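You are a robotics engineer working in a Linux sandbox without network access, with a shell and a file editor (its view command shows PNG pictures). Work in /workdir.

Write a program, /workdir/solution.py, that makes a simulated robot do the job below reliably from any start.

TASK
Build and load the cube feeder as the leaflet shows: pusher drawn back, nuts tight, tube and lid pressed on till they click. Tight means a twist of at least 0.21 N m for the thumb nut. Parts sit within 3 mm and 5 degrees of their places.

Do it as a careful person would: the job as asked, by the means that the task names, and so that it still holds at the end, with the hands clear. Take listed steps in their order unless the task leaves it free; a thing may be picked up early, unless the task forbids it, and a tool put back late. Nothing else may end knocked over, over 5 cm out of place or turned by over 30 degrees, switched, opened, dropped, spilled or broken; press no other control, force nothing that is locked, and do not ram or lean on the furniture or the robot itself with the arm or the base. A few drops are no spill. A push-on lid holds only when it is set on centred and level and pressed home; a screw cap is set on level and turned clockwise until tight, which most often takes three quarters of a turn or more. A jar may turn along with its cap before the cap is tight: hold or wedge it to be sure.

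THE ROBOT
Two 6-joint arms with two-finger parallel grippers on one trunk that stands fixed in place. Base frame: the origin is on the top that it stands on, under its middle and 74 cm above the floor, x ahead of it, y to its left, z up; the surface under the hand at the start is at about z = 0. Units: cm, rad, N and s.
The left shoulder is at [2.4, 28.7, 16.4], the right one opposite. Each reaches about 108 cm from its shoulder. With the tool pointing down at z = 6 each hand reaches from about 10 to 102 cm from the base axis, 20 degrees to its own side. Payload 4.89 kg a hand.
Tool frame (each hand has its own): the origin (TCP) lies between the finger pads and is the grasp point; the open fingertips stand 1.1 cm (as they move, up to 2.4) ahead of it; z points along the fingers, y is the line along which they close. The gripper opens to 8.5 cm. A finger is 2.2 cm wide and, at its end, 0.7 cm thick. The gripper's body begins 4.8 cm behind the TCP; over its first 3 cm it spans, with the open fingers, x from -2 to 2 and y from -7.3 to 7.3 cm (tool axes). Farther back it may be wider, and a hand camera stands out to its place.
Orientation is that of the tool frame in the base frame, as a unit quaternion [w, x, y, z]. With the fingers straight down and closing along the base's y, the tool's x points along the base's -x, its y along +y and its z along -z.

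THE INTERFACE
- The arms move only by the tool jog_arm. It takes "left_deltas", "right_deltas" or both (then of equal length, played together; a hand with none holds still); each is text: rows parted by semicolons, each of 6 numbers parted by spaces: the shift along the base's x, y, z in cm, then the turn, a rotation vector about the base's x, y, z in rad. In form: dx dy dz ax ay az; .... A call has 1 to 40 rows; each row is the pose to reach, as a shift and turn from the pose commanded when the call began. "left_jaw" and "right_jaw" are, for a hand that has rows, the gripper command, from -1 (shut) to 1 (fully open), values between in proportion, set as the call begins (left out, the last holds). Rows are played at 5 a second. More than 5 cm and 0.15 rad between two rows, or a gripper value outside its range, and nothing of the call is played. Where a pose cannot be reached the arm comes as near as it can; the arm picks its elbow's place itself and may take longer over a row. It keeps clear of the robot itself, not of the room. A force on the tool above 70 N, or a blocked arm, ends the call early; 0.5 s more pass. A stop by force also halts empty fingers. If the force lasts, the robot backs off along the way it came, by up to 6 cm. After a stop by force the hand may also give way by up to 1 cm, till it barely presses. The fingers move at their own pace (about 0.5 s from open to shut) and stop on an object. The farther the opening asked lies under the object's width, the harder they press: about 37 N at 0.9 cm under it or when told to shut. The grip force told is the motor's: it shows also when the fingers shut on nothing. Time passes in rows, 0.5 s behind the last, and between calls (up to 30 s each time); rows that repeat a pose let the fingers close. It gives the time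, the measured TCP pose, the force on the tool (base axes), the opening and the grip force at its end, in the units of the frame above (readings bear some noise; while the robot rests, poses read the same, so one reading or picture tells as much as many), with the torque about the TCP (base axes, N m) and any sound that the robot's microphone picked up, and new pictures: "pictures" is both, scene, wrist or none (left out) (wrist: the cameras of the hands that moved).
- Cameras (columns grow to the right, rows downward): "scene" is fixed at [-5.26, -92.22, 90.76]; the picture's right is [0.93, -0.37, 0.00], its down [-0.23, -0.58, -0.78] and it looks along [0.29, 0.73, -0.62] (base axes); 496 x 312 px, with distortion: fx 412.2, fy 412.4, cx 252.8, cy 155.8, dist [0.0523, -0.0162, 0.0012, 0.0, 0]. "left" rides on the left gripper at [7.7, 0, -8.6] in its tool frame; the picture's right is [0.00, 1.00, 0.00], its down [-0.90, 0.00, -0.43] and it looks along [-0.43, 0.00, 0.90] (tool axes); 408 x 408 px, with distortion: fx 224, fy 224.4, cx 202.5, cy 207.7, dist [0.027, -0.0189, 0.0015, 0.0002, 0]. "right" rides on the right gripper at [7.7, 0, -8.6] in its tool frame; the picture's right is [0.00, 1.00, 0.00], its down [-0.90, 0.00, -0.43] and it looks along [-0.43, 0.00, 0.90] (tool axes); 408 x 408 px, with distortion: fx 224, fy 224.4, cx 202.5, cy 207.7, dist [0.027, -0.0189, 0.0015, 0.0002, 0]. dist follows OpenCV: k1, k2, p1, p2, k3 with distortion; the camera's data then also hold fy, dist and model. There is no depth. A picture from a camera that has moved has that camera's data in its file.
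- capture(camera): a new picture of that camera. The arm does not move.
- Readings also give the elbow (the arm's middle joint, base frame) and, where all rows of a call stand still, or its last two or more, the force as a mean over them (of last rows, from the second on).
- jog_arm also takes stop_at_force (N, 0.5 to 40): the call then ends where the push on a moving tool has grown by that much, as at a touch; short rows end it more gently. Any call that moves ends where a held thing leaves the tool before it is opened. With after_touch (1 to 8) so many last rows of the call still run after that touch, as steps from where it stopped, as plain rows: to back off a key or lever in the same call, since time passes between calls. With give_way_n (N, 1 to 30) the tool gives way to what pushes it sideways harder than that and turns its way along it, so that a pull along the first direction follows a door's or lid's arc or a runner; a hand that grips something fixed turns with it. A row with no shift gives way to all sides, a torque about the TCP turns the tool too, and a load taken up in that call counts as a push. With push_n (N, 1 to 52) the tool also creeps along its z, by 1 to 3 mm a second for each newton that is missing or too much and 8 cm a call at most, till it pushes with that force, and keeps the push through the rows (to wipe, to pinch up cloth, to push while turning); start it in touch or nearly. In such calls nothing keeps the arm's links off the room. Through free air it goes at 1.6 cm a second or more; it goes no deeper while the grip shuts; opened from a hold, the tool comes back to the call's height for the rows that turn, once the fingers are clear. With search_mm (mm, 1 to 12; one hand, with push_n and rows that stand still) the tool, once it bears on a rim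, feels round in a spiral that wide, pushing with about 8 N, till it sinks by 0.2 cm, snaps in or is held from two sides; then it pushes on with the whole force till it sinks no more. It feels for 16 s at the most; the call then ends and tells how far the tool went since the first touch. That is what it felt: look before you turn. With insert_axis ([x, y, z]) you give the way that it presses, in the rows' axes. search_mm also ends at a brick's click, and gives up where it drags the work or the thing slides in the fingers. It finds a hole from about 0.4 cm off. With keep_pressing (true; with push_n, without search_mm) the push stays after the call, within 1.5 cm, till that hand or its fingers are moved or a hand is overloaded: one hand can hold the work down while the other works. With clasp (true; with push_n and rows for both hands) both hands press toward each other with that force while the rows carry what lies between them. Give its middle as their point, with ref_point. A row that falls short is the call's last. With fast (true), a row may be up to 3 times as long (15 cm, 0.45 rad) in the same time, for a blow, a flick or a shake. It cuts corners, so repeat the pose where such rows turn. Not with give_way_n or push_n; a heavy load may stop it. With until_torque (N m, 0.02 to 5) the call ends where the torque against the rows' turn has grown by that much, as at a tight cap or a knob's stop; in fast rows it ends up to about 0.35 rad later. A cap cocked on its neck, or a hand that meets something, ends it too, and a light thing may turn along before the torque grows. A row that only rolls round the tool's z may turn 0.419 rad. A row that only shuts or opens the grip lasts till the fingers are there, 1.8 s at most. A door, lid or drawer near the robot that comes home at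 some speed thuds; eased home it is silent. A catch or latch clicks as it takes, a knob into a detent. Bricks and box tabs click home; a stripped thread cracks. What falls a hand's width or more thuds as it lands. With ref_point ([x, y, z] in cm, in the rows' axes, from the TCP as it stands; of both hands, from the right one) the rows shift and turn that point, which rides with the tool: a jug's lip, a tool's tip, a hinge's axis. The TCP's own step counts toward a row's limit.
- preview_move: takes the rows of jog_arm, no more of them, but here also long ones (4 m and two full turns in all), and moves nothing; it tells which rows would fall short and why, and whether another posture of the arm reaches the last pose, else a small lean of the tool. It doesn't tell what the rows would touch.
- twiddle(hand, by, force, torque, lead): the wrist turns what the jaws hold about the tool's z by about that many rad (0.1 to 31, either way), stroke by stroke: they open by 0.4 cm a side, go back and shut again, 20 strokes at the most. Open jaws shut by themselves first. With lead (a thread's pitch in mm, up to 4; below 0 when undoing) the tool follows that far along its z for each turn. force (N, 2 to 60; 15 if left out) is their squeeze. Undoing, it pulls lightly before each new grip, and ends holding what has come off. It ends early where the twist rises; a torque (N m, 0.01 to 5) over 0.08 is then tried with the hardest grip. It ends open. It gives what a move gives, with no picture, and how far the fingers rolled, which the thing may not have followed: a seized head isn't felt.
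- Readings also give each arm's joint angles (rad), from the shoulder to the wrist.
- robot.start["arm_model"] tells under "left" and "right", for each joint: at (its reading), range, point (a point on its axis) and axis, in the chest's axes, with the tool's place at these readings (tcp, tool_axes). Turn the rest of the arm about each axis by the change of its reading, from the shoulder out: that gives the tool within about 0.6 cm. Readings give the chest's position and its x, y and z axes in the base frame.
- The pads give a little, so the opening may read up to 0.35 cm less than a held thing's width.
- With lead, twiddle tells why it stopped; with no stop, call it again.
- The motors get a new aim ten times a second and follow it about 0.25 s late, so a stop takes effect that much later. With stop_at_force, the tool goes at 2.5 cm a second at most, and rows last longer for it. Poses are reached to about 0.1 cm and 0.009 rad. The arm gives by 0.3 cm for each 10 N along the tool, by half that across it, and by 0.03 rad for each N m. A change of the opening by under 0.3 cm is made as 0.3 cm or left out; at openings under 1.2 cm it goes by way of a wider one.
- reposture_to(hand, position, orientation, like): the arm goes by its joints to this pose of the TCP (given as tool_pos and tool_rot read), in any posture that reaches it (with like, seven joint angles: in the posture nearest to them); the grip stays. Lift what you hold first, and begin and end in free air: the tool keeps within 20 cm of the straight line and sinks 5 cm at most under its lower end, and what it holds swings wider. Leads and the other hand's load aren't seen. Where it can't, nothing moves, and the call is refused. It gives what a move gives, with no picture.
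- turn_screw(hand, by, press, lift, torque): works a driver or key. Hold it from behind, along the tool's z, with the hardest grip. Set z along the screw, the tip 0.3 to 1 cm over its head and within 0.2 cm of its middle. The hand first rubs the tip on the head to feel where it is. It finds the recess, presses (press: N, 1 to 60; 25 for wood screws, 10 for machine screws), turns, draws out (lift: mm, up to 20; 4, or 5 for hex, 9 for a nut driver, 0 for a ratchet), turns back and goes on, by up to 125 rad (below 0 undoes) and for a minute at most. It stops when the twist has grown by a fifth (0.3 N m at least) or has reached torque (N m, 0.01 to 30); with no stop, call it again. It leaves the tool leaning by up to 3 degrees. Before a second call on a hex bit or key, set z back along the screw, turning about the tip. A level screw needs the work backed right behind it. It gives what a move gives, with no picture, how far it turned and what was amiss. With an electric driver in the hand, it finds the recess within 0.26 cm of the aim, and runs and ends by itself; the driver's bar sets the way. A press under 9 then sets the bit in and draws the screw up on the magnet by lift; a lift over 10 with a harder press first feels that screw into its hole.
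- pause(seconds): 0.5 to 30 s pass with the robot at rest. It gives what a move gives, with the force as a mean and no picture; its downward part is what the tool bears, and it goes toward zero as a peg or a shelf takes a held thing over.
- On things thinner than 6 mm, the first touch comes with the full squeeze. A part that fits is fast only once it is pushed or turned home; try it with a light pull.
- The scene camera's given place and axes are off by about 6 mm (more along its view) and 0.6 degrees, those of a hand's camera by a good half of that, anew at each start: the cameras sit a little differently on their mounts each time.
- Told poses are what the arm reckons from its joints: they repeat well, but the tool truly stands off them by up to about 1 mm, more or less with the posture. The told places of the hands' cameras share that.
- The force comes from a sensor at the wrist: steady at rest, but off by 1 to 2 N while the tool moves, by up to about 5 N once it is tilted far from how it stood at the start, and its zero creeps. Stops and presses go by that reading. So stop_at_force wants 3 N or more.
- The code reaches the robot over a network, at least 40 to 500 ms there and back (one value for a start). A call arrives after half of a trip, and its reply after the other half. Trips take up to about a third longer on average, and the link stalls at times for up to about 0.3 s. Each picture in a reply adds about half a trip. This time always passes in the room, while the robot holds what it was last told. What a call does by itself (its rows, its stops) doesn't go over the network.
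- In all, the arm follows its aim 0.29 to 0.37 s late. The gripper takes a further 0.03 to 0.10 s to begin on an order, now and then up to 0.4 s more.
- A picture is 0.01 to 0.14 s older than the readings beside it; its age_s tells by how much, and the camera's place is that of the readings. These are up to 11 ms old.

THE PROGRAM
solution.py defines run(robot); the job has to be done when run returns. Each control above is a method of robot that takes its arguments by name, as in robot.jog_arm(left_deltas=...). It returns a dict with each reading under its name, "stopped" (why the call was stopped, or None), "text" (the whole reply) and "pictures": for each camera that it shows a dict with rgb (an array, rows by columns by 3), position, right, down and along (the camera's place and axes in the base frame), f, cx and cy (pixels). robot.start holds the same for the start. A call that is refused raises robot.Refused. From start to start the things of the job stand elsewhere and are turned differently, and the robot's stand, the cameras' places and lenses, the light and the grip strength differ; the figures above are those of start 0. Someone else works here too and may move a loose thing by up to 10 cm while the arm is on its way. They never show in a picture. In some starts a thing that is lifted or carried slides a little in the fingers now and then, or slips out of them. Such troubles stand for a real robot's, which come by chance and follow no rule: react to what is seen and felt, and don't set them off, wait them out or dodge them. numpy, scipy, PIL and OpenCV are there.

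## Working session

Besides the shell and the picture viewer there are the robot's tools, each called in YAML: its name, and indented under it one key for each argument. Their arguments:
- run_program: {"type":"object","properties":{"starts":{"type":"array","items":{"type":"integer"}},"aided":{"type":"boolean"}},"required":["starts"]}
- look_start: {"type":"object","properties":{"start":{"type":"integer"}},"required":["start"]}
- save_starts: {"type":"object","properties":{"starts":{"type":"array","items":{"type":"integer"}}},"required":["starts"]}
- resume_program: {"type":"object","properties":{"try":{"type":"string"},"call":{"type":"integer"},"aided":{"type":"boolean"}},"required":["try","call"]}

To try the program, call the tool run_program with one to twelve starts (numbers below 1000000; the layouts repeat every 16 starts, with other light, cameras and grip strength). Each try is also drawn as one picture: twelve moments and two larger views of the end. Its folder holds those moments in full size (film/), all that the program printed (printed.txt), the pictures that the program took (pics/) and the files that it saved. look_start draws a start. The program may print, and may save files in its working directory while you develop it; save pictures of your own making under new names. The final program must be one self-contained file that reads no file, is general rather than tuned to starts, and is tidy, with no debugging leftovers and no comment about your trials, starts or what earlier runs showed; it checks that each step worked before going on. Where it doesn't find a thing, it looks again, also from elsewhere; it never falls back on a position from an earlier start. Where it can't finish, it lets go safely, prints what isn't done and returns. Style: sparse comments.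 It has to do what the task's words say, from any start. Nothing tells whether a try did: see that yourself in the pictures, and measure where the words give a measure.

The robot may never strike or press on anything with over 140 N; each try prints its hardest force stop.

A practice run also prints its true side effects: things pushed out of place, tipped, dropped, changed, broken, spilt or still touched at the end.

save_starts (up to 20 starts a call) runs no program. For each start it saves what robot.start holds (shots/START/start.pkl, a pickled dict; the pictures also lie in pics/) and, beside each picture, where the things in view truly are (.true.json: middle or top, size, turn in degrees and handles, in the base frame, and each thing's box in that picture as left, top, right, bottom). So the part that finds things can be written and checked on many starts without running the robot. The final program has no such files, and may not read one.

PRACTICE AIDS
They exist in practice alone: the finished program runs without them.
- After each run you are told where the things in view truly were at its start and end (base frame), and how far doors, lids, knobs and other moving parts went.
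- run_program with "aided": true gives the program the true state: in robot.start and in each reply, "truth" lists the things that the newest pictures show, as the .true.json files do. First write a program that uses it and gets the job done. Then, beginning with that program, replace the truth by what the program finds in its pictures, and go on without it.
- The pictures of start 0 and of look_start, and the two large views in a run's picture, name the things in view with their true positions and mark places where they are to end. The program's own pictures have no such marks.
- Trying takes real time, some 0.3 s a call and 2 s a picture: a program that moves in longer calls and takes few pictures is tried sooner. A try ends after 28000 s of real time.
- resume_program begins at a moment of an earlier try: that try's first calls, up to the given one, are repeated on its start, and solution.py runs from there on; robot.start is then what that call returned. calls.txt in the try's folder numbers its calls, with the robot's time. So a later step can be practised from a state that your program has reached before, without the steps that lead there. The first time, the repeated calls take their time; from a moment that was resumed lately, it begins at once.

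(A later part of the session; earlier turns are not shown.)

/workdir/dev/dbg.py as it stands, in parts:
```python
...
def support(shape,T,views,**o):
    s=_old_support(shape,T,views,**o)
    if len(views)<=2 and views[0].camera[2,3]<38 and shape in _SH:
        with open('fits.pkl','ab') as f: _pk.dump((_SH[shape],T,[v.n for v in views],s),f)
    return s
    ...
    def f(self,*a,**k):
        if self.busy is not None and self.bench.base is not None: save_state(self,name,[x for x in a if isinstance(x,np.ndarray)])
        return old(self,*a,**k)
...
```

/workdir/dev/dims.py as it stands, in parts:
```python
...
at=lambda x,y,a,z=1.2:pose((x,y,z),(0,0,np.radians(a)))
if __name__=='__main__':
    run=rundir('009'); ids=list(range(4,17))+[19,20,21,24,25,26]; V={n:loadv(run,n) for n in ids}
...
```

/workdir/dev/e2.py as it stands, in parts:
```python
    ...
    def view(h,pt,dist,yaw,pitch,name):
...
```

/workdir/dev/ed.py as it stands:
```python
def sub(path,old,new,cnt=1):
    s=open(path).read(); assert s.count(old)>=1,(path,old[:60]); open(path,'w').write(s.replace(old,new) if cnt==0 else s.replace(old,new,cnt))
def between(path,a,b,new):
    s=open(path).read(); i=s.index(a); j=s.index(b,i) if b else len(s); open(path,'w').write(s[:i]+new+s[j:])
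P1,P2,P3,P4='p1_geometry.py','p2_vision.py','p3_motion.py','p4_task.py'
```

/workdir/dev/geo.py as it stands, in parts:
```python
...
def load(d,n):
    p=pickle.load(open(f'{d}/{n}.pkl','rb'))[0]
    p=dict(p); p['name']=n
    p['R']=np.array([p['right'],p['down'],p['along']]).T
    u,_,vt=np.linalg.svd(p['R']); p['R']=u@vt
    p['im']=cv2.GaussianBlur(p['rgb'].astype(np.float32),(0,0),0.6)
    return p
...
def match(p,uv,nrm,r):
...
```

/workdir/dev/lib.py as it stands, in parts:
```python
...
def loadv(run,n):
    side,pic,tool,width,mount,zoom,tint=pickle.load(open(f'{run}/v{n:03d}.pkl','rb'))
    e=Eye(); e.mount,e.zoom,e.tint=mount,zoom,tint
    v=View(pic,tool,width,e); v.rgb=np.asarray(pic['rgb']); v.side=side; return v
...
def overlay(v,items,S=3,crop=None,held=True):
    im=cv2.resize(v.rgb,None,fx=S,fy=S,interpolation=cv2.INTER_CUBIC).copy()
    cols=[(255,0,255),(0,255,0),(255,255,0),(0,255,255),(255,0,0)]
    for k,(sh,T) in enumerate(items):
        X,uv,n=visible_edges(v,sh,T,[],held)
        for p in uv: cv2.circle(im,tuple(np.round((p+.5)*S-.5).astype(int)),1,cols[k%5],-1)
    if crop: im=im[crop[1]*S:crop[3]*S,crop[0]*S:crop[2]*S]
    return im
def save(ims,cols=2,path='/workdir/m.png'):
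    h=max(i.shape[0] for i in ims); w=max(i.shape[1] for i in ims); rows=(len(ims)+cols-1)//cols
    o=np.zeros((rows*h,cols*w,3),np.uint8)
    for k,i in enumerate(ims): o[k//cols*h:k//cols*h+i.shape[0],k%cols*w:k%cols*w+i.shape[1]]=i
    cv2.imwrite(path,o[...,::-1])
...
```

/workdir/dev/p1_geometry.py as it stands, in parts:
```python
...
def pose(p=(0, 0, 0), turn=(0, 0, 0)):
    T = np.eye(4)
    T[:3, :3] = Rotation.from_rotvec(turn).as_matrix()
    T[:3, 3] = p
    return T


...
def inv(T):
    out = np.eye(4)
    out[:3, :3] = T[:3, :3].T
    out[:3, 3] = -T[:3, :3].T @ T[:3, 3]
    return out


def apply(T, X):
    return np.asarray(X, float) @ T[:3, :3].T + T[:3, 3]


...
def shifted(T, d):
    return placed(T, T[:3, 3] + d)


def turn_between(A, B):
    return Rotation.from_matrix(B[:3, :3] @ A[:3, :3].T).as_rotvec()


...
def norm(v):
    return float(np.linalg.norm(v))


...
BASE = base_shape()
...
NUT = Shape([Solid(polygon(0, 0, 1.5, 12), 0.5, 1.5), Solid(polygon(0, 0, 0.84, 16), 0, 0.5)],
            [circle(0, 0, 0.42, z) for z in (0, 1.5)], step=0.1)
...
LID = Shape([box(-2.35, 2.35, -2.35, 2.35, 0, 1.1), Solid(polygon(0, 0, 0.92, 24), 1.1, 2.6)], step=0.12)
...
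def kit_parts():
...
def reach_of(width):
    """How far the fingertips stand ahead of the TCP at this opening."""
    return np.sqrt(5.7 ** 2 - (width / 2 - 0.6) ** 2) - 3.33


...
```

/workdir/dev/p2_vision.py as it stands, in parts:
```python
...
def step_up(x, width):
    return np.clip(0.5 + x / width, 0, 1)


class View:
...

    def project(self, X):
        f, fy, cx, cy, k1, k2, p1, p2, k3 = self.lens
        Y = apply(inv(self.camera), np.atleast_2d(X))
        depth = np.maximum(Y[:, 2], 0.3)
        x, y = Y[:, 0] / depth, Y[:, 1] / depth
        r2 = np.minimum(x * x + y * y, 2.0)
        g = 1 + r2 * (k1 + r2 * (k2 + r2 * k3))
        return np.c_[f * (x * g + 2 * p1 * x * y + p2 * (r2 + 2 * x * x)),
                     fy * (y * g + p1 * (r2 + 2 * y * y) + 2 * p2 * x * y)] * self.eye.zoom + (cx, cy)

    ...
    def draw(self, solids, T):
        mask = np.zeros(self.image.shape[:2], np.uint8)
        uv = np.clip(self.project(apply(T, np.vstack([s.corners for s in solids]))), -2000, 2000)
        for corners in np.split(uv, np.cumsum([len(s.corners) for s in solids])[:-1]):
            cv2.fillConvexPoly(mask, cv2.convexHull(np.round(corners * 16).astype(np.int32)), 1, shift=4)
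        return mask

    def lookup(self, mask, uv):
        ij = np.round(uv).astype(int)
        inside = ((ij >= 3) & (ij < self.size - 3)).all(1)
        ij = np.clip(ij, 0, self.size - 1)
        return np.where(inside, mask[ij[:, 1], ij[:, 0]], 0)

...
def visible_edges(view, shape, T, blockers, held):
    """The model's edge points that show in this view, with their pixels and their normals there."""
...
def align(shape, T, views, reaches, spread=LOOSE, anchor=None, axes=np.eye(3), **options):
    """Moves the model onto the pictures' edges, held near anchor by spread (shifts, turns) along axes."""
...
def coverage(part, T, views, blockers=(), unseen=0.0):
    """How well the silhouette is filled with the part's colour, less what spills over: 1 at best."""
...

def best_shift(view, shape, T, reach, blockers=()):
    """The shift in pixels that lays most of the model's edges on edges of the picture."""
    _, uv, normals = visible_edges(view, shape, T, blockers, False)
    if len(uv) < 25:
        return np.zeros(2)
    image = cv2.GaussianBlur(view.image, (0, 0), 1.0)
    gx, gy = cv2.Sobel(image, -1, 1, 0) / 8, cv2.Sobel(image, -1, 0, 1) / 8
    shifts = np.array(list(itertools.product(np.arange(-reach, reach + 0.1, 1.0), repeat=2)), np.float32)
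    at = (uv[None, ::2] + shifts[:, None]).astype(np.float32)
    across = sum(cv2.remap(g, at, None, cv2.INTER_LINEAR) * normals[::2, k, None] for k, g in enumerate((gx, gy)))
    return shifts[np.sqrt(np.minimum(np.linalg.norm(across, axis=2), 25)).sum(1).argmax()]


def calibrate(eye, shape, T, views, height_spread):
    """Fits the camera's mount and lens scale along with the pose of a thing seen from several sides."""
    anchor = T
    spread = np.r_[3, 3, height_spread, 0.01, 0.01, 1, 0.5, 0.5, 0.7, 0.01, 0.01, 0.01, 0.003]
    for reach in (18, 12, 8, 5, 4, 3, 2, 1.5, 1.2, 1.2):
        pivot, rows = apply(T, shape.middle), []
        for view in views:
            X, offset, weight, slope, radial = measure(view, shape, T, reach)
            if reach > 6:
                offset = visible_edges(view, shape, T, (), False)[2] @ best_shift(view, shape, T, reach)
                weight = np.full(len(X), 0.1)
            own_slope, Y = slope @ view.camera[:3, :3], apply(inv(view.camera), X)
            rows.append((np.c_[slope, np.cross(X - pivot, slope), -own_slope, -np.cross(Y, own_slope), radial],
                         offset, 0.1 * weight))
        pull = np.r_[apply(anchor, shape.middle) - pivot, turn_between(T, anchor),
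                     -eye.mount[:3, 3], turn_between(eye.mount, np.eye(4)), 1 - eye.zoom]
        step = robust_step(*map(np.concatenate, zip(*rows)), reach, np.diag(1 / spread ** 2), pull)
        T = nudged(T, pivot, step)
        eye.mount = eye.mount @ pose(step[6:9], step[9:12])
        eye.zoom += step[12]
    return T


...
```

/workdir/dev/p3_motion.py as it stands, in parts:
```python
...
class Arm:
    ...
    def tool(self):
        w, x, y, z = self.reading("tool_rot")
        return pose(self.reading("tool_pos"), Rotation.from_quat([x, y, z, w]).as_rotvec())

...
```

View /workdir/m.png

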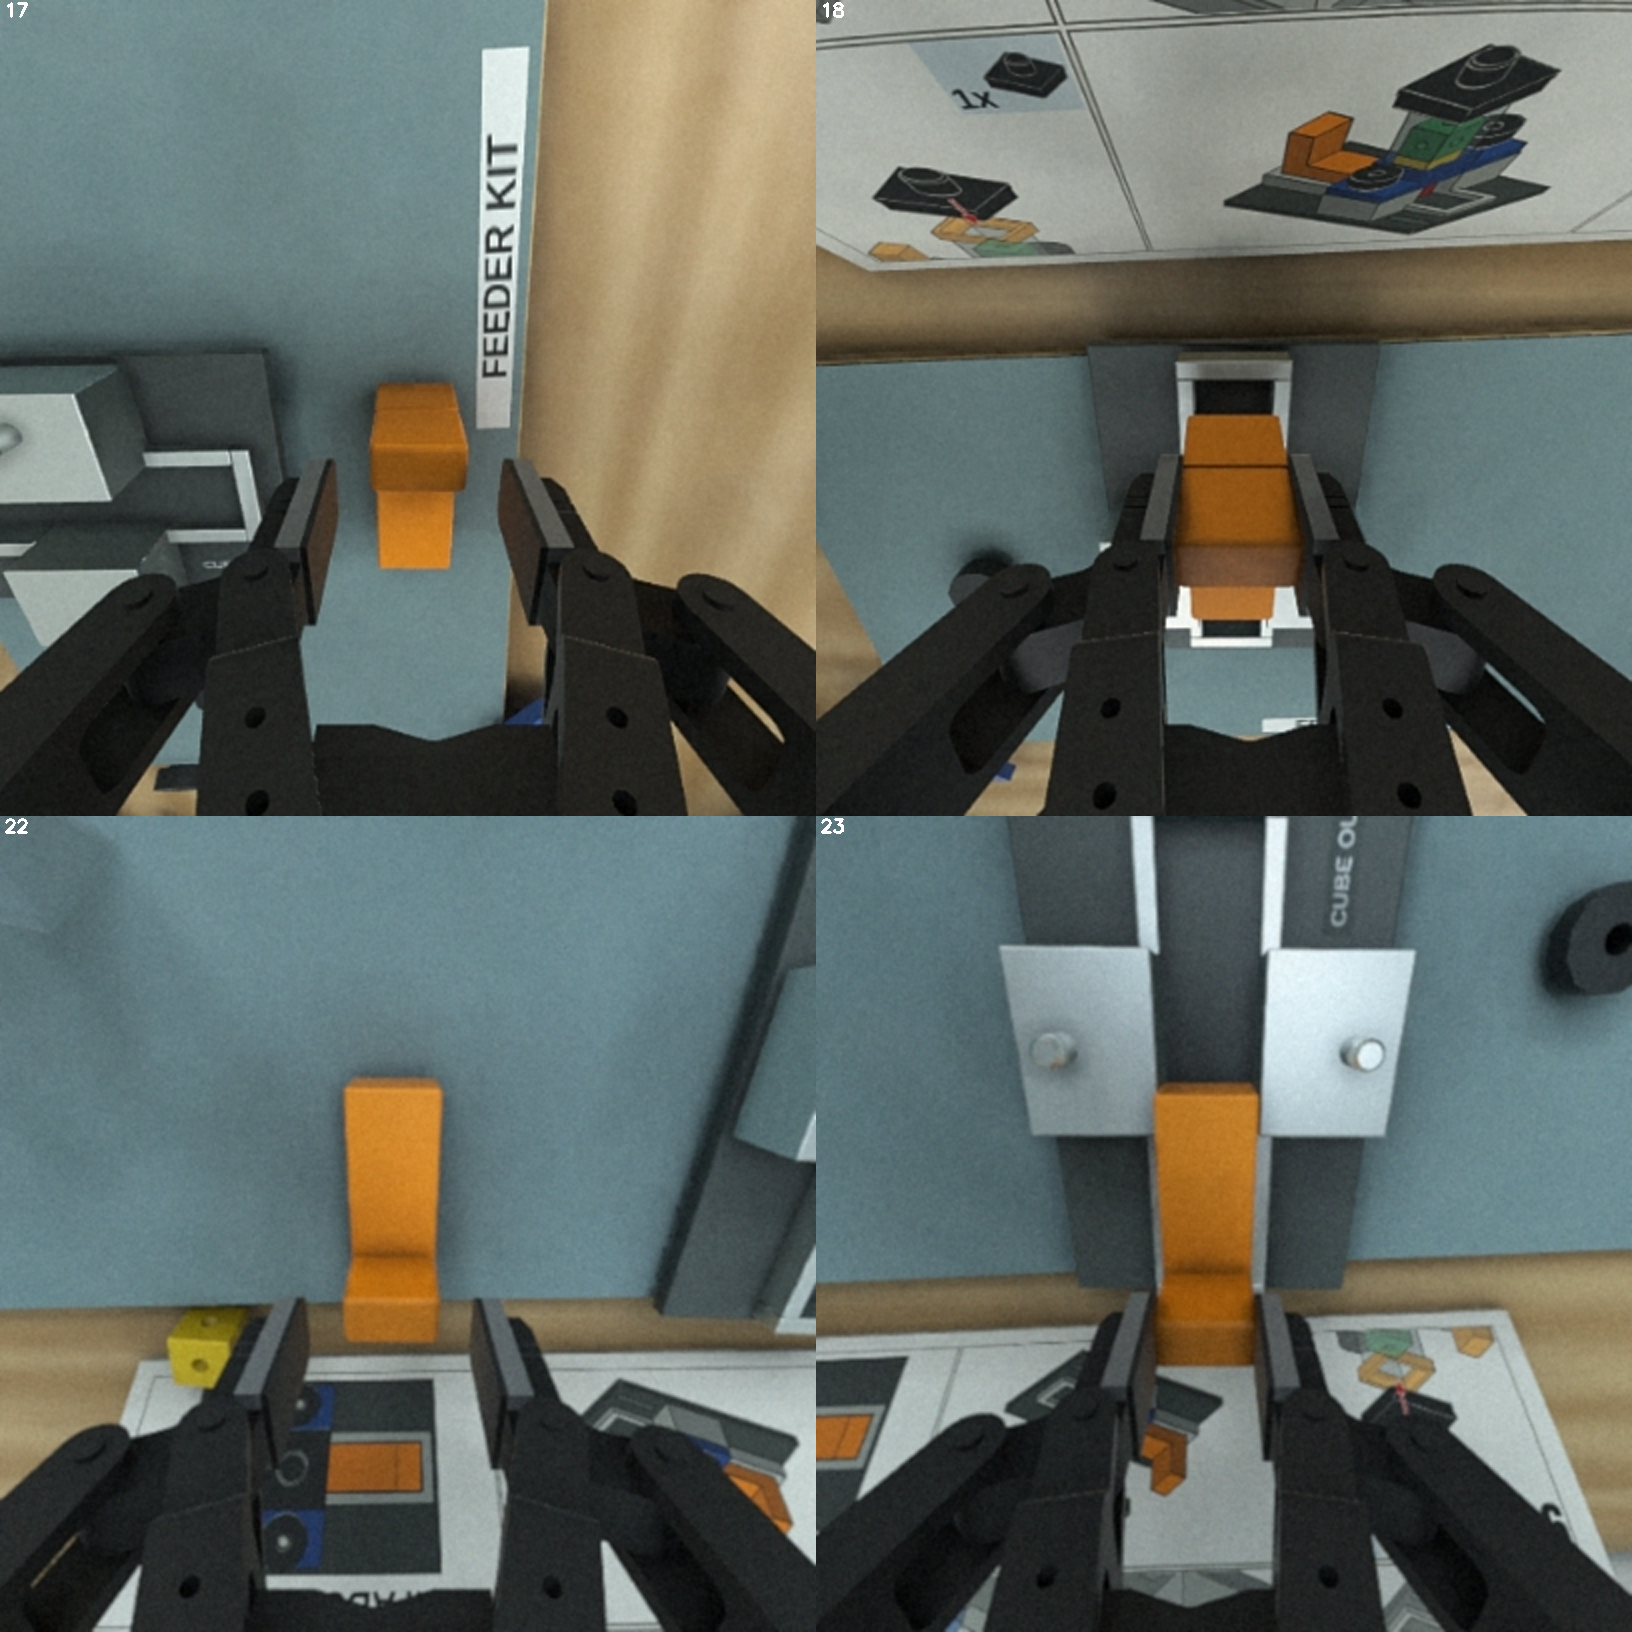

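```bash
cd /workdir; grep -h "in hand" runs/015*/log.txt runs/018*/log.txt runs/019*/log.txt | cut -c1-150 | awk '{print}' | sort -k6,7 | head -80
```

```text
[c86 v28 166s] in hand bridge 0.65 [-0.    0.02 -0.15] [-0.   0.2  0. ] 4.2
[c83 v28 173s] in hand bridge 0.66 [-0.   -0.03 -0.08] [-0.  -0.3 -0. ] 4.19
[c105 v36 250s] in hand bridge 0.67 [-0.02 -0.04 -0.12] [ 0.   0.2 -0. ] 4.2
[c74 v25 164s] in hand bridge 0.73 [-0.    0.08 -0.18] [ 0.  -0.3  0. ] 4.2
[c90 v28 173s] in hand bridge 0.74 [ 0.   -0.01 -0.09] [-0.  -0.3  0. ] 4.2
[c83 v28 177s] in hand bridge 0.76 [-0.   -0.01 -0.11] [ 0.  -0.2 -0. ] 4.22
[c105 v36 212s] in hand first nut 0.82 [ 0.    0.01 -0.16] [ 0.  -0.2 -0. ] 2.88
[c108 v35 214s] in hand first nut 0.73 [-0.    0.06 -0.02] [0.  0.1 0. ] 2.87
[c110 v35 219s] in hand first nut 0.82 [ 0.    0.02 -0.1 ] [ 0.  -0.3 -0. ] 2.89
[c112 v35 204s] in hand first nut 0.75 [ 0.    0.02 -0.09] [ 0.  -0.1  0. ] 2.88
[c113 v35 206s] in hand first nut 0.77 [-0.    0.03 -0.14] [-0.   0.4  0. ] 2.88
[c165 v57 375s] in hand first nut 0.75 [-0.   -0.06 -0.08] [-0.   0.4 -0. ] 2.88
[c324 v76 591s] in hand green cube 0.79 [-0.    0.02 -0.03] [ 0.   0.7 -0. ] 2.52
[c337 v72 627s] in hand green cube 0.76 [-0.    0.   -0.16] [0.  0.5 0. ] 2.52
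[c455 v107 835s] in hand green cube 0.79 [ 0.   -0.   -0.07] [ 0.  -1.2 -0. ] 2.48
[c481 v114 870s] in hand lid 0.45 [ 0.   -0.05 -0.1 ] [-0.   0.1 -0. ] 4.68
[c360 v86 645s] in hand lid 0.5 [0.   0.05 0.02] [-0.  -0.1  0. ] 4.72
[c46 v18 122s] in hand pusher 0.47 [-0.   -0.02  0.07] [ 0.   0.5 -0. ] 2.8
[c73 v23 183s] in hand pusher 0.52 [0.   0.14 0.12] [-0.  -0.2 -0. ] 2.8
[c80 v29 200s] in hand pusher 0.55 [-0.   -0.09  0.01] [ 0.  -1.1 -0. ] 2.83
[c47 v18 121s] in hand pusher 0.61 [-0.    0.08 -0.04] [-0.  -1.6 -0. ] 2.84
[c46 v18 112s] in hand pusher 0.71 [-0.   -0.04 -0.11] [-0.   1.2  0. ] 2.81
[c47 v18 110s] in hand pusher 0.74 [-0.   -0.03 -0.06] [ 0.  -0.4  0. ] 2.8
[c45 v18 110s] in hand pusher 0.75 [ 0.   -0.01  0.02] [ 0.   2.1 -0. ] 2.81
[c45 v18 105s] in hand pusher 0.8 [-0.   -0.04 -0.03] [ 0.  -0.3  0. ] 2.8
[c279 v62 532s] in hand red cube 0.7 [-0.    0.05 -0.06] [-0.   2.7  0. ] 2.48
[c296 v60 562s] in hand red cube 0.7 [-0.    0.03  0.01] [0.  1.1 0. ] 2.48
[c318 v62 570s] in hand red cube 0.56 [-0.   -0.02 -0.08] [ 0.  -1.4 -0. ] 2.52
[c393 v90 741s] in hand red cube 0.86 [-0.   -0.02 -0.17] [-0.  -0.9  0. ] 2.52
[c409 v65 694s] in hand red cube 0.71 [-0.    0.04  0.09] [-0.   4.2  0. ] 2.48
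[c430 v70 731s] in hand red cube 0.65 [-0.   -0.01  0.09] [-0.   4.4 -0. ] 2.48
[c450 v75 761s] in hand red cube 0.67 [-0.   -0.03  0.04] [-0.   3.6 -0. ] 2.51
[c485 v83 814s] in hand red cube 0.68 [-0.   -0.02  0.07] [-0.   4.7 -0. ] 2.48
[c505 v88 844s] in hand red cube 0.67 [0.   0.01 0.07] [-0.   4.2 -0. ] 2.51
[c525 v93 875s] in hand red cube 0.59 [-0.   -0.01  0.01] [ 0.   4.5 -0. ] 2.51
[c545 v98 904s] in hand red cube 0.66 [-0.   -0.02  0.02] [-0.   4.3 -0. ] 2.51
[c174 v46 354s] in hand second nut 0.4 [ 0.    0.01 -0.16] [-0.  -9.1  0. ] 2.88
[c181 v46 361s] in hand second nut 0.74 [0.   0.01 0.02] [-0.  -1.8  0. ] 2.89
[c192 v45 362s] in hand second nut 0.74 [-0.    0.02 -0.08] [-0.   0.2  0. ] 2.88
[c194 v51 388s] in hand second nut 0.43 [-0.    0.03 -0.1 ] [-0.  -5.4 -0. ] 2.92
[c202 v45 370s] in hand second nut 0.75 [-0.    0.02 -0.11] [-0.   0.4  0. ] 2.88
[c212 v42 389s] in hand second nut 0.72 [-0.    0.05 -0.03] [ 0. -0. -0.] 2.87
[c215 v56 422s] in hand second nut 0.39 [ 0.    0.02 -0.15] [ -0. -12.  -0.] 2.92
[c235 v61 456s] in hand second nut 0.39 [ 0.    0.02 -0.16] [ -0. -12.  -0.] 2.92
[c256 v66 491s] in hand second nut 0.41 [ 0.   -0.02 -0.05] [-0.  -8.7 -0. ] 2.92
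[c276 v71 525s] in hand second nut 0.38 [ 0.    0.04 -0.16] [ -0.  -11.4  -0. ] 2.92
[c296 v76 558s] in hand second nut 0.48 [-0.    0.01 -0.11] [-0.  -3.6  0. ] 2.92
[c368 v83 699s] in hand tube 0.57 [ 0.    0.   -0.16] [ 0.  -0.6 -0. ] 4.0
[c241 v52 475s] in hand tube 0.6 [ 0.    0.02 -0.02] [ 0.  -0.6 -0. ] 4.0
[c274 v52 505s] in hand tube 0.61 [ 0.    0.04 -0.04] [ 0.  -0.7 -0. ] 4.0
[c272 v53 527s] in hand tube 0.66 [ 0.    0.01 -0.03] [ 0.  -0.6 -0. ] 4.0
[c370 v55 632s] in hand tube 0.66 [ 0.    0.05 -0.1 ] [-0.  -0.1  0. ] 3.99
[c302 v69 561s] in hand yellow cube 0.72 [-0.    0.04 -0.07] [-0.   2.3  0. ] 2.48
[c317 v66 597s] in hand yellow cube 0.75 [-0.    0.04  0.24] [0.  2.4 0. ] 2.48
[c343 v68 601s] in hand yellow cube 0.67 [-0.    0.03  0.  ] [0.  3.8 0. ] 2.52
[c363 v73 630s] in hand yellow cube 0.69 [-0.   -0.01  0.02] [0.  4.5 0. ] 2.48
[c383 v78 657s] in hand yellow cube 0.64 [-0.   -0.    0.07] [ 0.   5.1 -0. ] 2.48
[c403 v83 686s] in hand yellow cube 0.69 [-0.    0.02  0.03] [0. 5. 0.] 2.48
[c417 v97 773s] in hand yellow cube 0.71 [ 0.   -0.02 -0.07] [-0.  -1.6 -0. ] 2.48
[c423 v88 714s] in hand yellow cube 0.67 [-0.    0.01  0.14] [ 0.   5.4 -0. ] 2.48
[c444 v93 744s] in hand yellow cube 0.69 [-0.    0.02  0.04] [0.  3.9 0. ] 2.52
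[c464 v98 772s] in hand yellow cube 0.64 [-0.    0.01  0.04] [ 0.   4.1 -0. ] 2.48grep: runs/015*/log.txt: No such file or directory
```

```bash
cd /workdir/dev; cat > hands.py <<'EOF'
from lib import *
import re
items=[]
for r in sorted(glob.glob('/workdir/runs/01[89]*')):
    for l in open(r+'/log.txt'):
        m=re.match(r'\[c(\d+) v(\d+) .*in hand (.*?) ([\d.]+) ',l)
        if m: items.append((r,int(m[1]),int(m[2]),m[3],float(m[4])))
if __name__=='__main__':
    sel=[i for i in items if any(k in i[3] for k in sys.argv[1:])]
    ims=[]
    for r,c,n,name,s in sel[:20]:
        v=loadv(r,n); im=overlay(v,[],2,(120,140,290,310)); cv2.putText(im,f'{r[-8:]} {n} {s}',(4,16),0,.5,(255,255,255),1); ims.append(im)
    save(ims,5)
EOF
python3 hands.py nut lid
```

```text
(no output)
```

View /workdir/m.png

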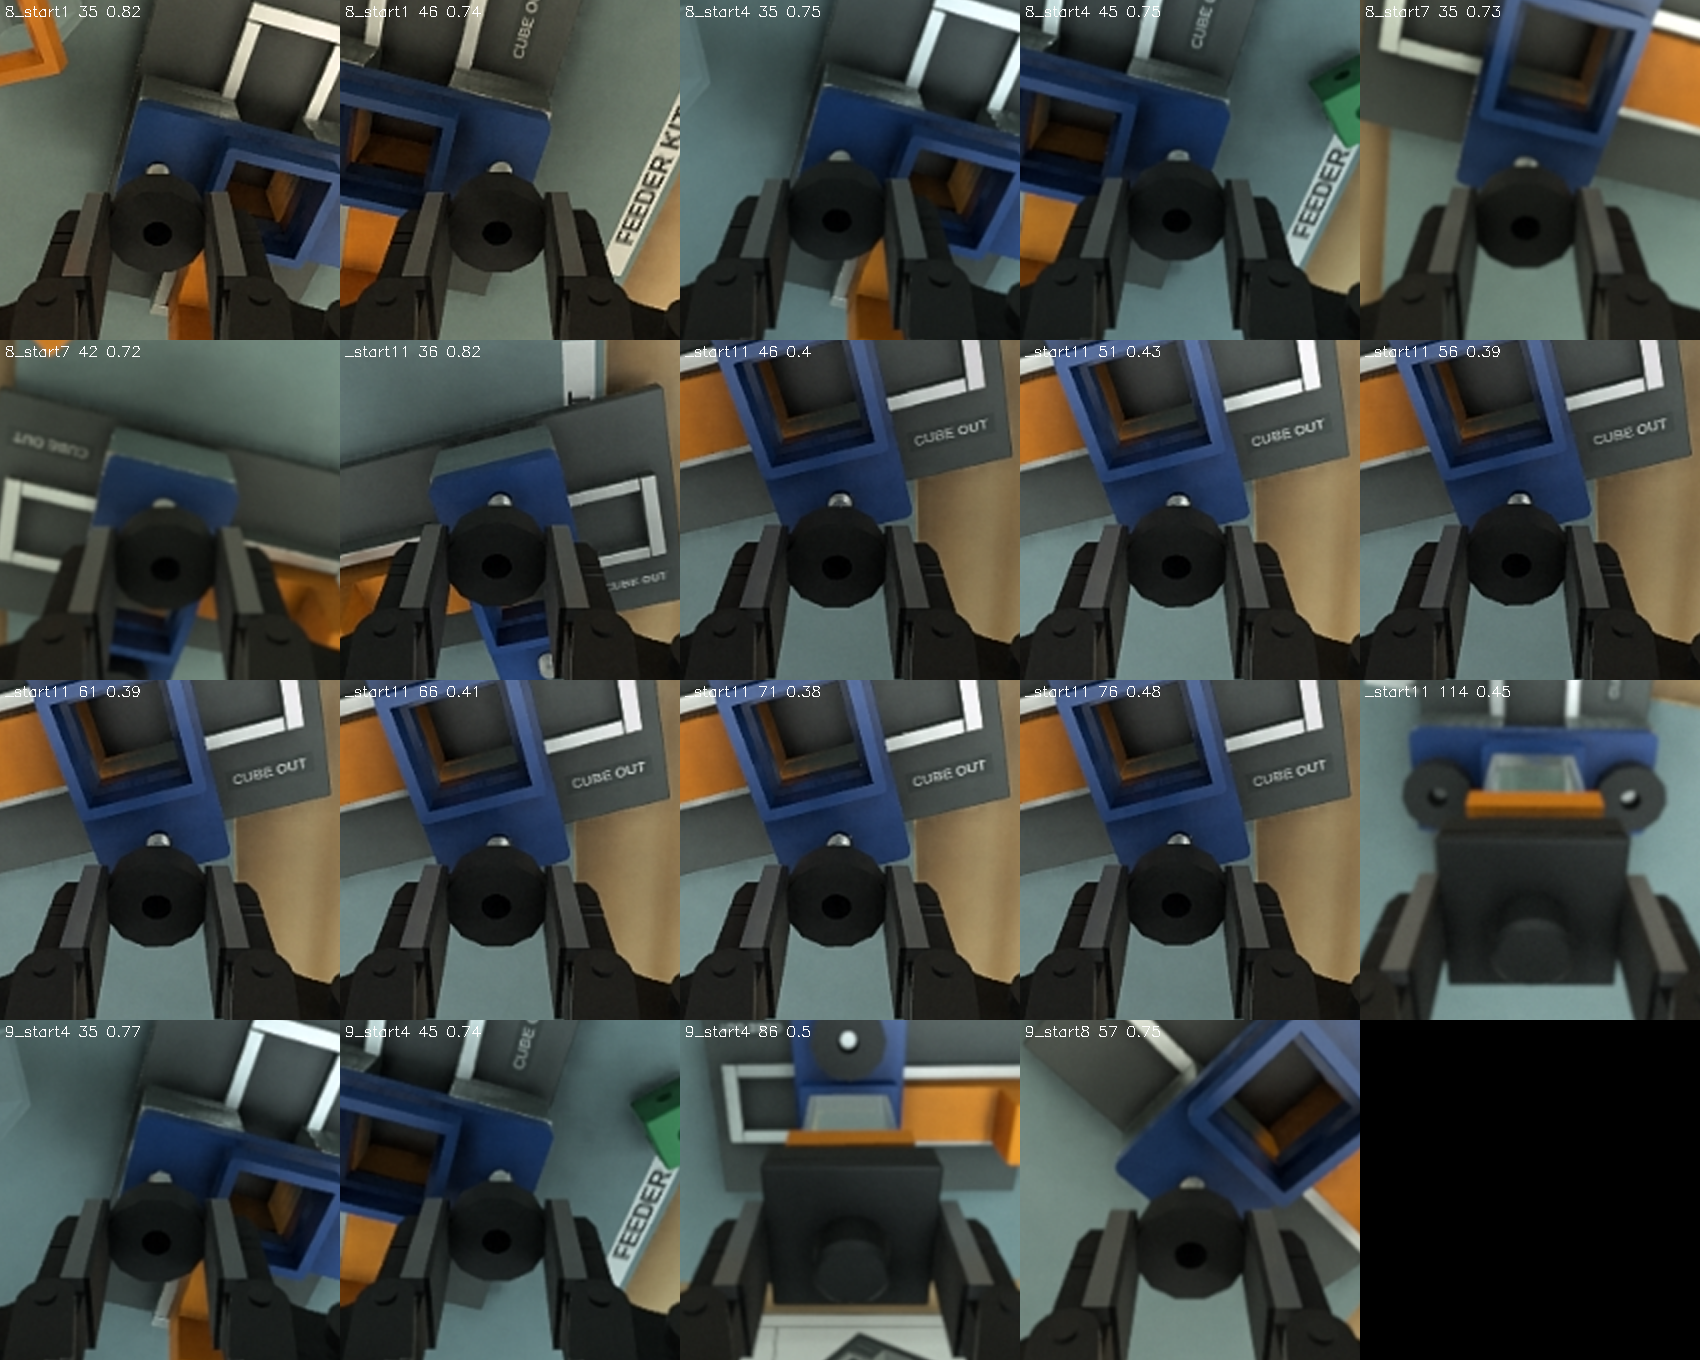

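```bash
cd /workdir/dev; cat > e.py <<'EOF'
from ed import *
between(P2,'def best_shift(','def calibrate(','''def edge_strength(view, uv, normals):
    """How strong the picture's edges are along these normals; uv holds one row of pixels for each try."""
    across = sum(cv2.remap(g, uv.astype(np.float32), None, cv2.INTER_LINEAR) * normals[:, k, None]
                 for k, g in enumerate(view.gradients))
    return np.sqrt(np.minimum(np.linalg.norm(across, axis=2), 25))


def best_shift(view, shape, T, reach):
    """The shift in pixels that lays most of the model's edges on edges of the picture."""
    _, uv, normals = visible_edges(view, shape, T, (), False)
    if len(uv) < 25:
        return np.zeros(2)
    shifts = np.array(list(itertools.product(np.arange(-reach, reach + 0.1, 1.0), repeat=2)))
    return shifts[edge_strength(view, uv[None, ::2] + shifts[:, None], normals[::2]).sum(1).argmax()]


def overlap(shape, grip, width):
    """How far a held part can slide down before it leaves the pads."""
    X = apply(grip, shape.hull)
    return float(np.clip(reach_of(width) - X[np.abs(X[:, 0]) < 1.2, 2].min(initial=9), 0, 3.75))


def slid_poses(view, shape, grip):
    """Where a held part may be if it has slid or swung between the pads: the best match for each swing."""
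    depth = overlap(shape, grip, view.width)
    pivot = np.array([0, 0, reach_of(view.width) - min(depth / 2, 1.5)])
    shifts = np.array(list(itertools.product(np.arange(-1, 1.1, 0.125), [0], np.arange(-0.25, depth + 0.1, 0.125))))
    shifts, found = shifts @ view.tool[:3, :3].T, []
    for swing in np.radians(np.arange(-42, 43, 6)):
        T = view.tool @ pose(pivot, (0, swing, 0)) @ pose(-pivot) @ grip
        X, _, normals = visible_edges(view, shape, T, (), True)
        uv = view.project((X[None, ::2] + shifts[:, None]).reshape(-1, 3))
        seen = view.lookup(view.free, uv).reshape(len(shifts), -1)
        strength = (seen * edge_strength(view, uv.reshape(len(shifts), -1, 2), normals[::2])).sum(1) / (seen.sum(1) + 8)
        found.append((strength.max(), shifted(T, shifts[strength.argmax()])))
    return [T for _, T in sorted(found, key=lambda f: -f[0])[:8]]


def measure_grip(view, part, grip):
    """The held part's pose in the tool, and its score. The grip as taken is kept unless another is clearly better."""
    shape, axes = part.shape, view.tool[:3, :3]

    def fit(T, reaches, spread):
        T = align(shape, T, [view], reaches, spread, axes=axes, held=True)
        return (support(shape, T, [view], held=True) + coverage(part, T, [view], unseen=0.5)) / 2, inv(view.tool) @ T

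    kept = fit(view.tool @ grip, (3, 2.5, 2, 1.5, 1.2), (0.004, 0.05, 0.5, 1e-4, 1e-4, 1e-3))
    slid = max((fit(T, (2, 1.5, 1.2), (0.1, 0.03, 0.1, 1e-4, 0.04, 1e-3)) for T in slid_poses(view, shape, grip)),
               key=lambda f: f[0])
    note("in hand", part.name, *[(round(s, 2), (apply(G, shape.middle) - apply(grip, shape.middle)).round(2).tolist(), round(np.degrees(turn_between(grip, G)[1]))) for s, G in (kept, slid)])
    return slid if slid[0] > kept[0] + 0.06 else kept


''')
sub(P2,'''    def project(self, X):''','''    @functools.cached_property
    def gradients(self):
        image = cv2.GaussianBlur(self.image, (0, 0), 1.0)
        return cv2.Sobel(image, -1, 1, 0) / 8, cv2.Sobel(image, -1, 0, 1) / 8

    def project(self, X):''')
EOF
python3 e.py; cat > thand.py <<'EOF'
from hands import *
import time
np.set_printoptions(suppress=True,linewidth=200)
P=kit_parts(); ims=[]
def note(*w): print(*w)
for r,c,n,name,s in items:
    if not any(k in name or k in r[-8:] for k in sys.argv[1:]): continue
    cs=sorted(int(f.split('/c')[-1][:-6]) for f in glob.glob(r+'/c*.state'))
    k=max(x for x in cs if x<c); st=pickle.load(open(f'{r}/c{k}.state','rb'))
    a=st['arms'][st['busy']]; v=loadv(r,n); t=time.time()
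    if a['grip'] is None or a['part']!=name: continue
    print(r[-9:],n,end=' '); sc,G=measure_grip(v,P[name],a['grip'])
    if 'start3' in r: ims.append(overlay(v,[(P[name].shape,v.tool@G)],2,(100,120,300,340)))
print(time.time()-t)
if ims: save(ims,2)
EOF
python3 thand.py pusher bridge nut tube lid green
```

```text
18_start1 18 Traceback (most recent call last):
  File "/workdir/dev/thand.py", line 12, in <module>
    print(r[-9:],n,end=' '); sc,G=measure_grip(v,P[name],a['grip'])
                                  ~~~~~~~~~~~~^^^^^^^^^^^^^^^^^^^^^
  File "<string>", line 358, in measure_grip
NameError: name 'note' is not defined. Did you mean: 'None'?
```

```bash
cd /workdir/dev; echo "note=print" >> lib.py; python3 thand.py pusher bridge nut tube lid green
```

```text
18_start1 18 in hand pusher (0.78, [0.0, -0.01, 0.02], 0) (0.85, [0.09, -0.01, -0.07], 0)
18_start1 28 in hand bridge (0.83, [0.0, -0.01, -0.11], 0) (0.83, [-0.0, -0.01, -0.11], 0)
18_start1 35 in hand first nut (0.74, [0.0, 0.02, -0.1], 0) (0.75, [0.01, 0.02, -0.12], 0)
18_start1 46 in hand second nut (0.77, [0.0, 0.01, 0.02], 0) (0.82, [0.12, 0.0, -0.12], 0)
18_start1 53 in hand tube (0.65, [0.0, 0.01, 0.0], 0) (0.66, [0.12, 0.0, -0.11], 0)
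18_start1 72 in hand green cube (0.84, [0.0, 0.02, -0.03], 0) (0.86, [0.04, 0.02, -0.08], 3)
18_start4 18 in hand pusher (0.86, [-0.0, -0.04, -0.03], 0) (0.92, [-0.11, -0.03, 0.07], 0)
18_start4 28 in hand bridge (0.78, [-0.0, 0.02, -0.15], 0) (0.83, [-0.08, 0.02, -0.06], 0)
18_start4 35 in hand first nut (0.69, [0.0, 0.02, -0.09], 0) (0.69, [0.01, 0.02, -0.11], 0)
18_start4 45 in hand second nut (0.76, [-0.0, 0.01, -0.11], 0) (0.77, [-0.01, 0.01, -0.09], 0)
18_start4 52 in hand tube (0.63, [0.0, 0.04, 0.0], 0) (0.44, [-0.94, -0.01, 1.37], -2)
18_start7 18 in hand pusher (0.82, [-0.0, -0.04, -0.02], 0) (0.85, [-0.11, -0.03, 0.07], 0)
18_start7 28 in hand bridge (0.78, [-0.0, -0.03, -0.08], 0) (0.78, [-0.01, -0.03, -0.08], 0)
18_start7 35 in hand first nut (0.85, [-0.0, 0.06, -0.02], 0) (0.84, [-0.02, 0.05, 0.0], 0)
18_start7 42 in hand second nut (0.76, [0.0, 0.05, -0.03], 0) (0.76, [-0.01, 0.04, -0.02], 0)
18_start7 55 in hand tube (0.66, [0.0, 0.05, -0.09], 0) (0.66, [0.04, 0.05, -0.13], 0)
9_start11 18 in hand pusher (0.75, [-0.0, 0.09, -0.07], 0) (0.83, [-0.06, 0.07, -0.01], 0)
9_start11 25 in hand bridge (0.83, [0.0, 0.08, -0.18], 0) (0.83, [-0.0, 0.08, -0.18], 0)
9_start11 36 in hand first nut (0.84, [0.0, 0.01, -0.16], 0) (0.84, [0.0, 0.01, -0.17], 0)
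9_start11 46 in hand second nut (0.84, [-0.0, 0.02, -0.24], 0) (0.81, [0.04, 0.02, -0.28], 2)
9_start11 51 in hand second nut (0.85, [0.0, 0.04, -0.17], 0) (0.85, [-0.0, 0.04, -0.17], -1)
9_start11 56 in hand second nut (0.83, [0.0, 0.03, -0.22], 0) (0.81, [0.05, 0.03, -0.28], 2)
9_start11 61 in hand second nut (0.85, [-0.0, 0.04, -0.24], 0) (0.85, [-0.01, 0.03, -0.22], 0)
9_start11 66 in hand second nut (0.84, [0.0, -0.01, -0.13], 0) (0.84, [0.01, -0.01, -0.14], 0)
9_start11 71 in hand second nut (0.85, [-0.0, 0.05, -0.23], 0) (0.85, [-0.01, 0.04, -0.23], 0)
9_start11 76 in hand second nut (0.85, [0.0, 0.02, -0.17], 0) (0.85, [0.04, 0.02, -0.22], 1)
9_start11 83 in hand tube (0.61, [0.0, 0.01, -0.13], 0) (0.64, [0.14, -0.0, -0.27], 0)
9_start11 107 in hand green cube (0.84, [0.0, 0.0, -0.06], 0) (0.9, [0.07, -0.0, -0.15], -1)
9_start11 114 in hand lid (0.6, [0.0, -0.05, -0.1], 0) (0.61, [0.06, -0.05, -0.17], 0)
19_start3 18 in hand pusher (0.4, [-0.0, -0.01, 0.05], 0) (0.79, [0.03, -0.06, 0.61], 8)
19_start3 23 in hand pusher (0.51, [-0.0, 0.14, 0.1], 0) (0.89, [-0.01, -0.02, 2.6], 0)
19_start4 18 in hand pusher (0.82, [-0.0, -0.03, -0.07], 0) (0.93, [-0.14, -0.03, 0.05], -1)
19_start4 28 in hand bridge (0.83, [0.0, -0.01, -0.09], 0) (0.83, [0.01, -0.01, -0.1], 0)
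19_start4 35 in hand first nut (0.69, [-0.0, 0.03, -0.15], 0) (0.68, [-0.1, 0.03, -0.02], -1)
19_start4 45 in hand second nut (0.76, [-0.0, 0.02, -0.08], 0) (0.76, [-0.09, 0.01, 0.04], -1)
19_start4 52 in hand tube (0.67, [0.0, 0.03, 0.01], 0) (0.36, [0.06, 0.03, 1.62], 14)
19_start4 76 in hand green cube (0.86, [0.0, 0.02, -0.03], 0) (0.86, [-0.01, 0.02, -0.02], 0)
19_start4 86 in hand lid (0.66, [0.0, 0.05, 0.02], 0) (0.65, [0.06, 0.05, -0.05], 0)
19_start8 29 in hand pusher (0.69, [-0.0, -0.09, -0.0], 0) (0.74, [-0.11, -0.09, 0.05], 2)
19_start8 36 in hand bridge (0.77, [-0.0, -0.04, -0.13], 0) (0.83, [-0.07, -0.03, -0.05], 0)
19_start8 57 in hand first nut (0.84, [-0.0, -0.06, -0.08], 0) (0.83, [-0.1, -0.05, 0.04], -1)
0.09960818290710449
```

```bash
cd /workdir/dev; cat > tblack.py <<'EOF'
from lib import *
import re
ims=[]
for r in sorted(glob.glob('/workdir/runs/01[89]*')):
    for l in open(r+'/log.txt'):
        m=re.match(r'\[c(\d+) v(\d+) .*confirm (second nut|lid|bridge)',l)
        if not m: continue
        c,n=int(m[1]),int(m[2]); cs=sorted(int(f.split('/c')[-1][:-6]) for f in glob.glob(r+'/c*.state'))
        st=pickle.load(open(f'{r}/c{max(x for x in cs if x<c)}.state','rb')); B=st['bench']['base']
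        v=loadv(r,n); L=np.log(v.image+4).mean(2)
        plate=(v.draw(BASE.solids[:1],B)>0)&(v.masks['dark']>0.5)&(v.free>0)
        pl=np.median(L[plate]); out=[r[-8:],m[3],round(pl,2),np.percentile(L[plate]-pl,[2,10,90]).round(2)]
        for nm in('first nut','second nut','lid'):
            p=st['parts'][nm]
            if p['pose'] is None: continue
            mk=(cv2.erode(v.draw((LID if nm=='lid' else NUT).solids,p['pose']),np.ones((3,3)))>0)&(v.free>0)
            if mk.sum()>50: out+=[nm,np.percentile(L[mk]-pl,[20,50,80]).round(2)]
        print(*out)
        if m[3]!='bridge' and len(ims)<8:
            k=step_up(pl-L-0.25,0.15)*v.masks['dark']
            ims+=[v.rgb,np.repeat((255*k)[...,None],3,2).astype(np.uint8)]
save(ims,4)
EOF
python3 tblack.py
```

```text
8_start1 bridge 4.13 [-0.77 -0.32  0.13] first nut [-0.33 -0.28  0.27] second nut [-0.39 -0.12 -0.09] lid [-0.49 -0.42 -0.23]
8_start1 second nut 4.01 [-0.51 -0.31  0.16] first nut [-0.99 -0.22 -0.2 ] second nut [-0.38 -0.29 -0.25]
8_start4 bridge 4.18 [-0.75 -0.38  0.17] first nut [-0.85 -0.81 -0.7 ] lid [-0.35 -0.29 -0.2 ]
8_start4 second nut 4.07 [-0.61 -0.38  0.19] first nut [-1.07 -0.22 -0.2 ] second nut [-0.43 -0.37 -0.29]
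8_start7 bridge 4.24 [-0.65 -0.44  0.25] lid [-0.88 -0.42 -0.14]
8_start7 second nut 4.13 [-0.73 -0.39  0.27] first nut [-0.77 -0.25 -0.22] second nut [-0.45 -0.35 -0.32] lid [-0.64 -0.25 -0.15]
_start11 bridge 4.15 [-0.74 -0.38  0.17] first nut [-1.02 -0.37 -0.3 ]
_start11 second nut 4.18 [-0.81 -0.41  0.2 ] first nut [-0.49 -0.36 -0.31] second nut [-0.61 -0.39 -0.31]
_start11 lid 4.22 [-0.55 -0.29  0.38] first nut [-0.33 -0.2  -0.15] second nut [-0.18 -0.02  0.03] lid [-0.28 -0.17 -0.08]
9_start4 bridge 4.25 [-0.76 -0.38  0.15] first nut [-0.88 -0.81 -0.74] lid [-0.34 -0.29 -0.2 ]
9_start4 second nut 4.16 [-0.61 -0.36  0.19] first nut [-1.07 -0.21 -0.19] second nut [-0.43 -0.34 -0.28]
9_start4 lid 4.22 [-0.7  -0.36  0.28] first nut [-0.52 -0.37 -0.32] second nut [-0.03  0.04  0.09] lid [-0.39 -0.27 -0.15]
9_start8 bridge 4.34 [-0.68 -0.43  0.23] first nut [-0.89 -0.64 -0.28] lid [-0.62 -0.58 -0.53]
```

View /workdir/m.png

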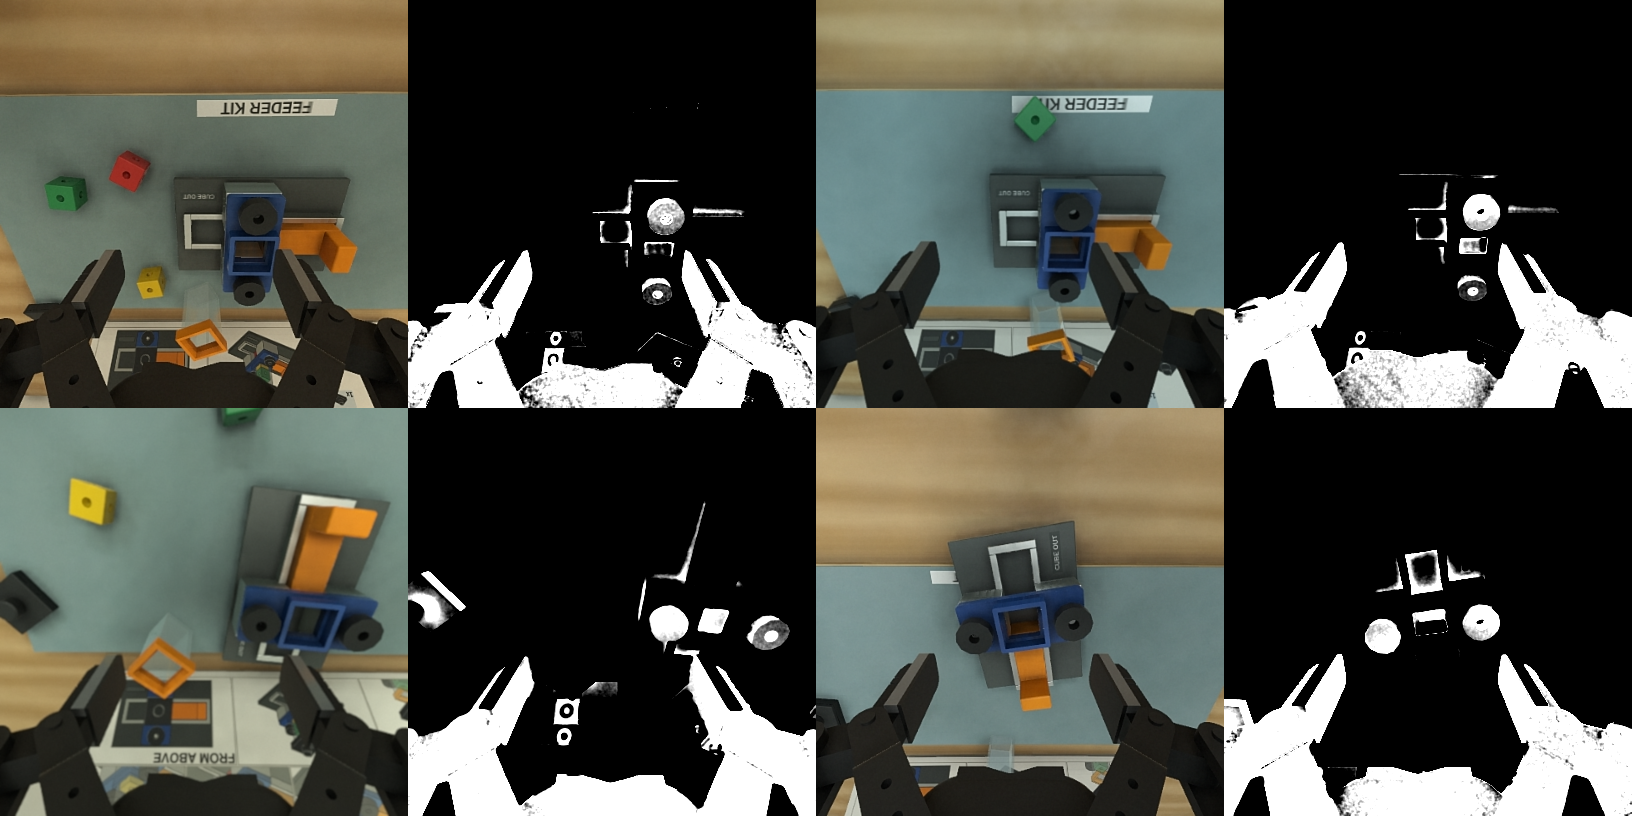

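```bash
cd /workdir/dev; grep -h "confirm.*cube" ../runs/019*/log.txt ../runs/018_start1/log.txt | cut -c1-150; cat > tcv.py <<'EOF'
from lib import *
import re
ims=[]
for r in sorted(glob.glob('/workdir/runs/019*'))+['/workdir/runs/018_start1']:
    for l in open(r+'/log.txt'):
        m=re.match(r'\[c(\d+) v(\d+) .*confirm (\w+ cube)',l)
        if not m: continue
        c,n=int(m[1]),int(m[2]); cs=sorted(int(f.split('/c')[-1][:-6]) for f in glob.glob(r+'/c*.state'))
        st=pickle.load(open(f'{r}/c{max(x for x in cs if x<c)}.state','rb')); B=st['bench']['base']
        for k in (n-1,n):
            v=loadv(r,k); u=v.project(apply(B,(1.2,0,8)))[0].astype(int)
            ims.append(overlay(v,[],3,(u[0]-45,u[1]-45,u[0]+45,u[1]+45)))
save(ims[:18],6)
EOF
python3 tcv.py
```

```text
[c403 v92 753s] confirm red cube 0.71 [[0.65, -0.34], [0.42, 1.77], [0.43, 1.89], [0.61, 3.41]]
[c427 v99 784s] confirm yellow cube 1.0 [[0.64, 0.16], [0.52, 1.55], [0.52, 1.98], [0.52, 3.84]]
[c467 v109 848s] confirm green cube 0.99 [[0.53, 0.47], [0.51, 1.11], [0.61, 2.45], [0.52, 2.74]]
[c287 v64 541s] confirm red cube 0.66 [[0.55, 0.9], [0.58, 1.85], [0.58, 2.78], [0.59, 3.29]]
[c310 v71 570s] confirm yellow cube 1.0 [[0.83, 0.03], [0.62, 1.43], [0.6, 1.77], [0.6, 3.74]]
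[c332 v78 600s] confirm green cube 1.0 [[0.61, 0.16], [0.58, 0.9], [0.55, 2.38], [0.54, 3.75]]
[c303 v61 572s] confirm red cube 0.42
[c323 v67 605s] confirm yellow cube 1.0
[c344 v73 636s] confirm green cube 0.99
```

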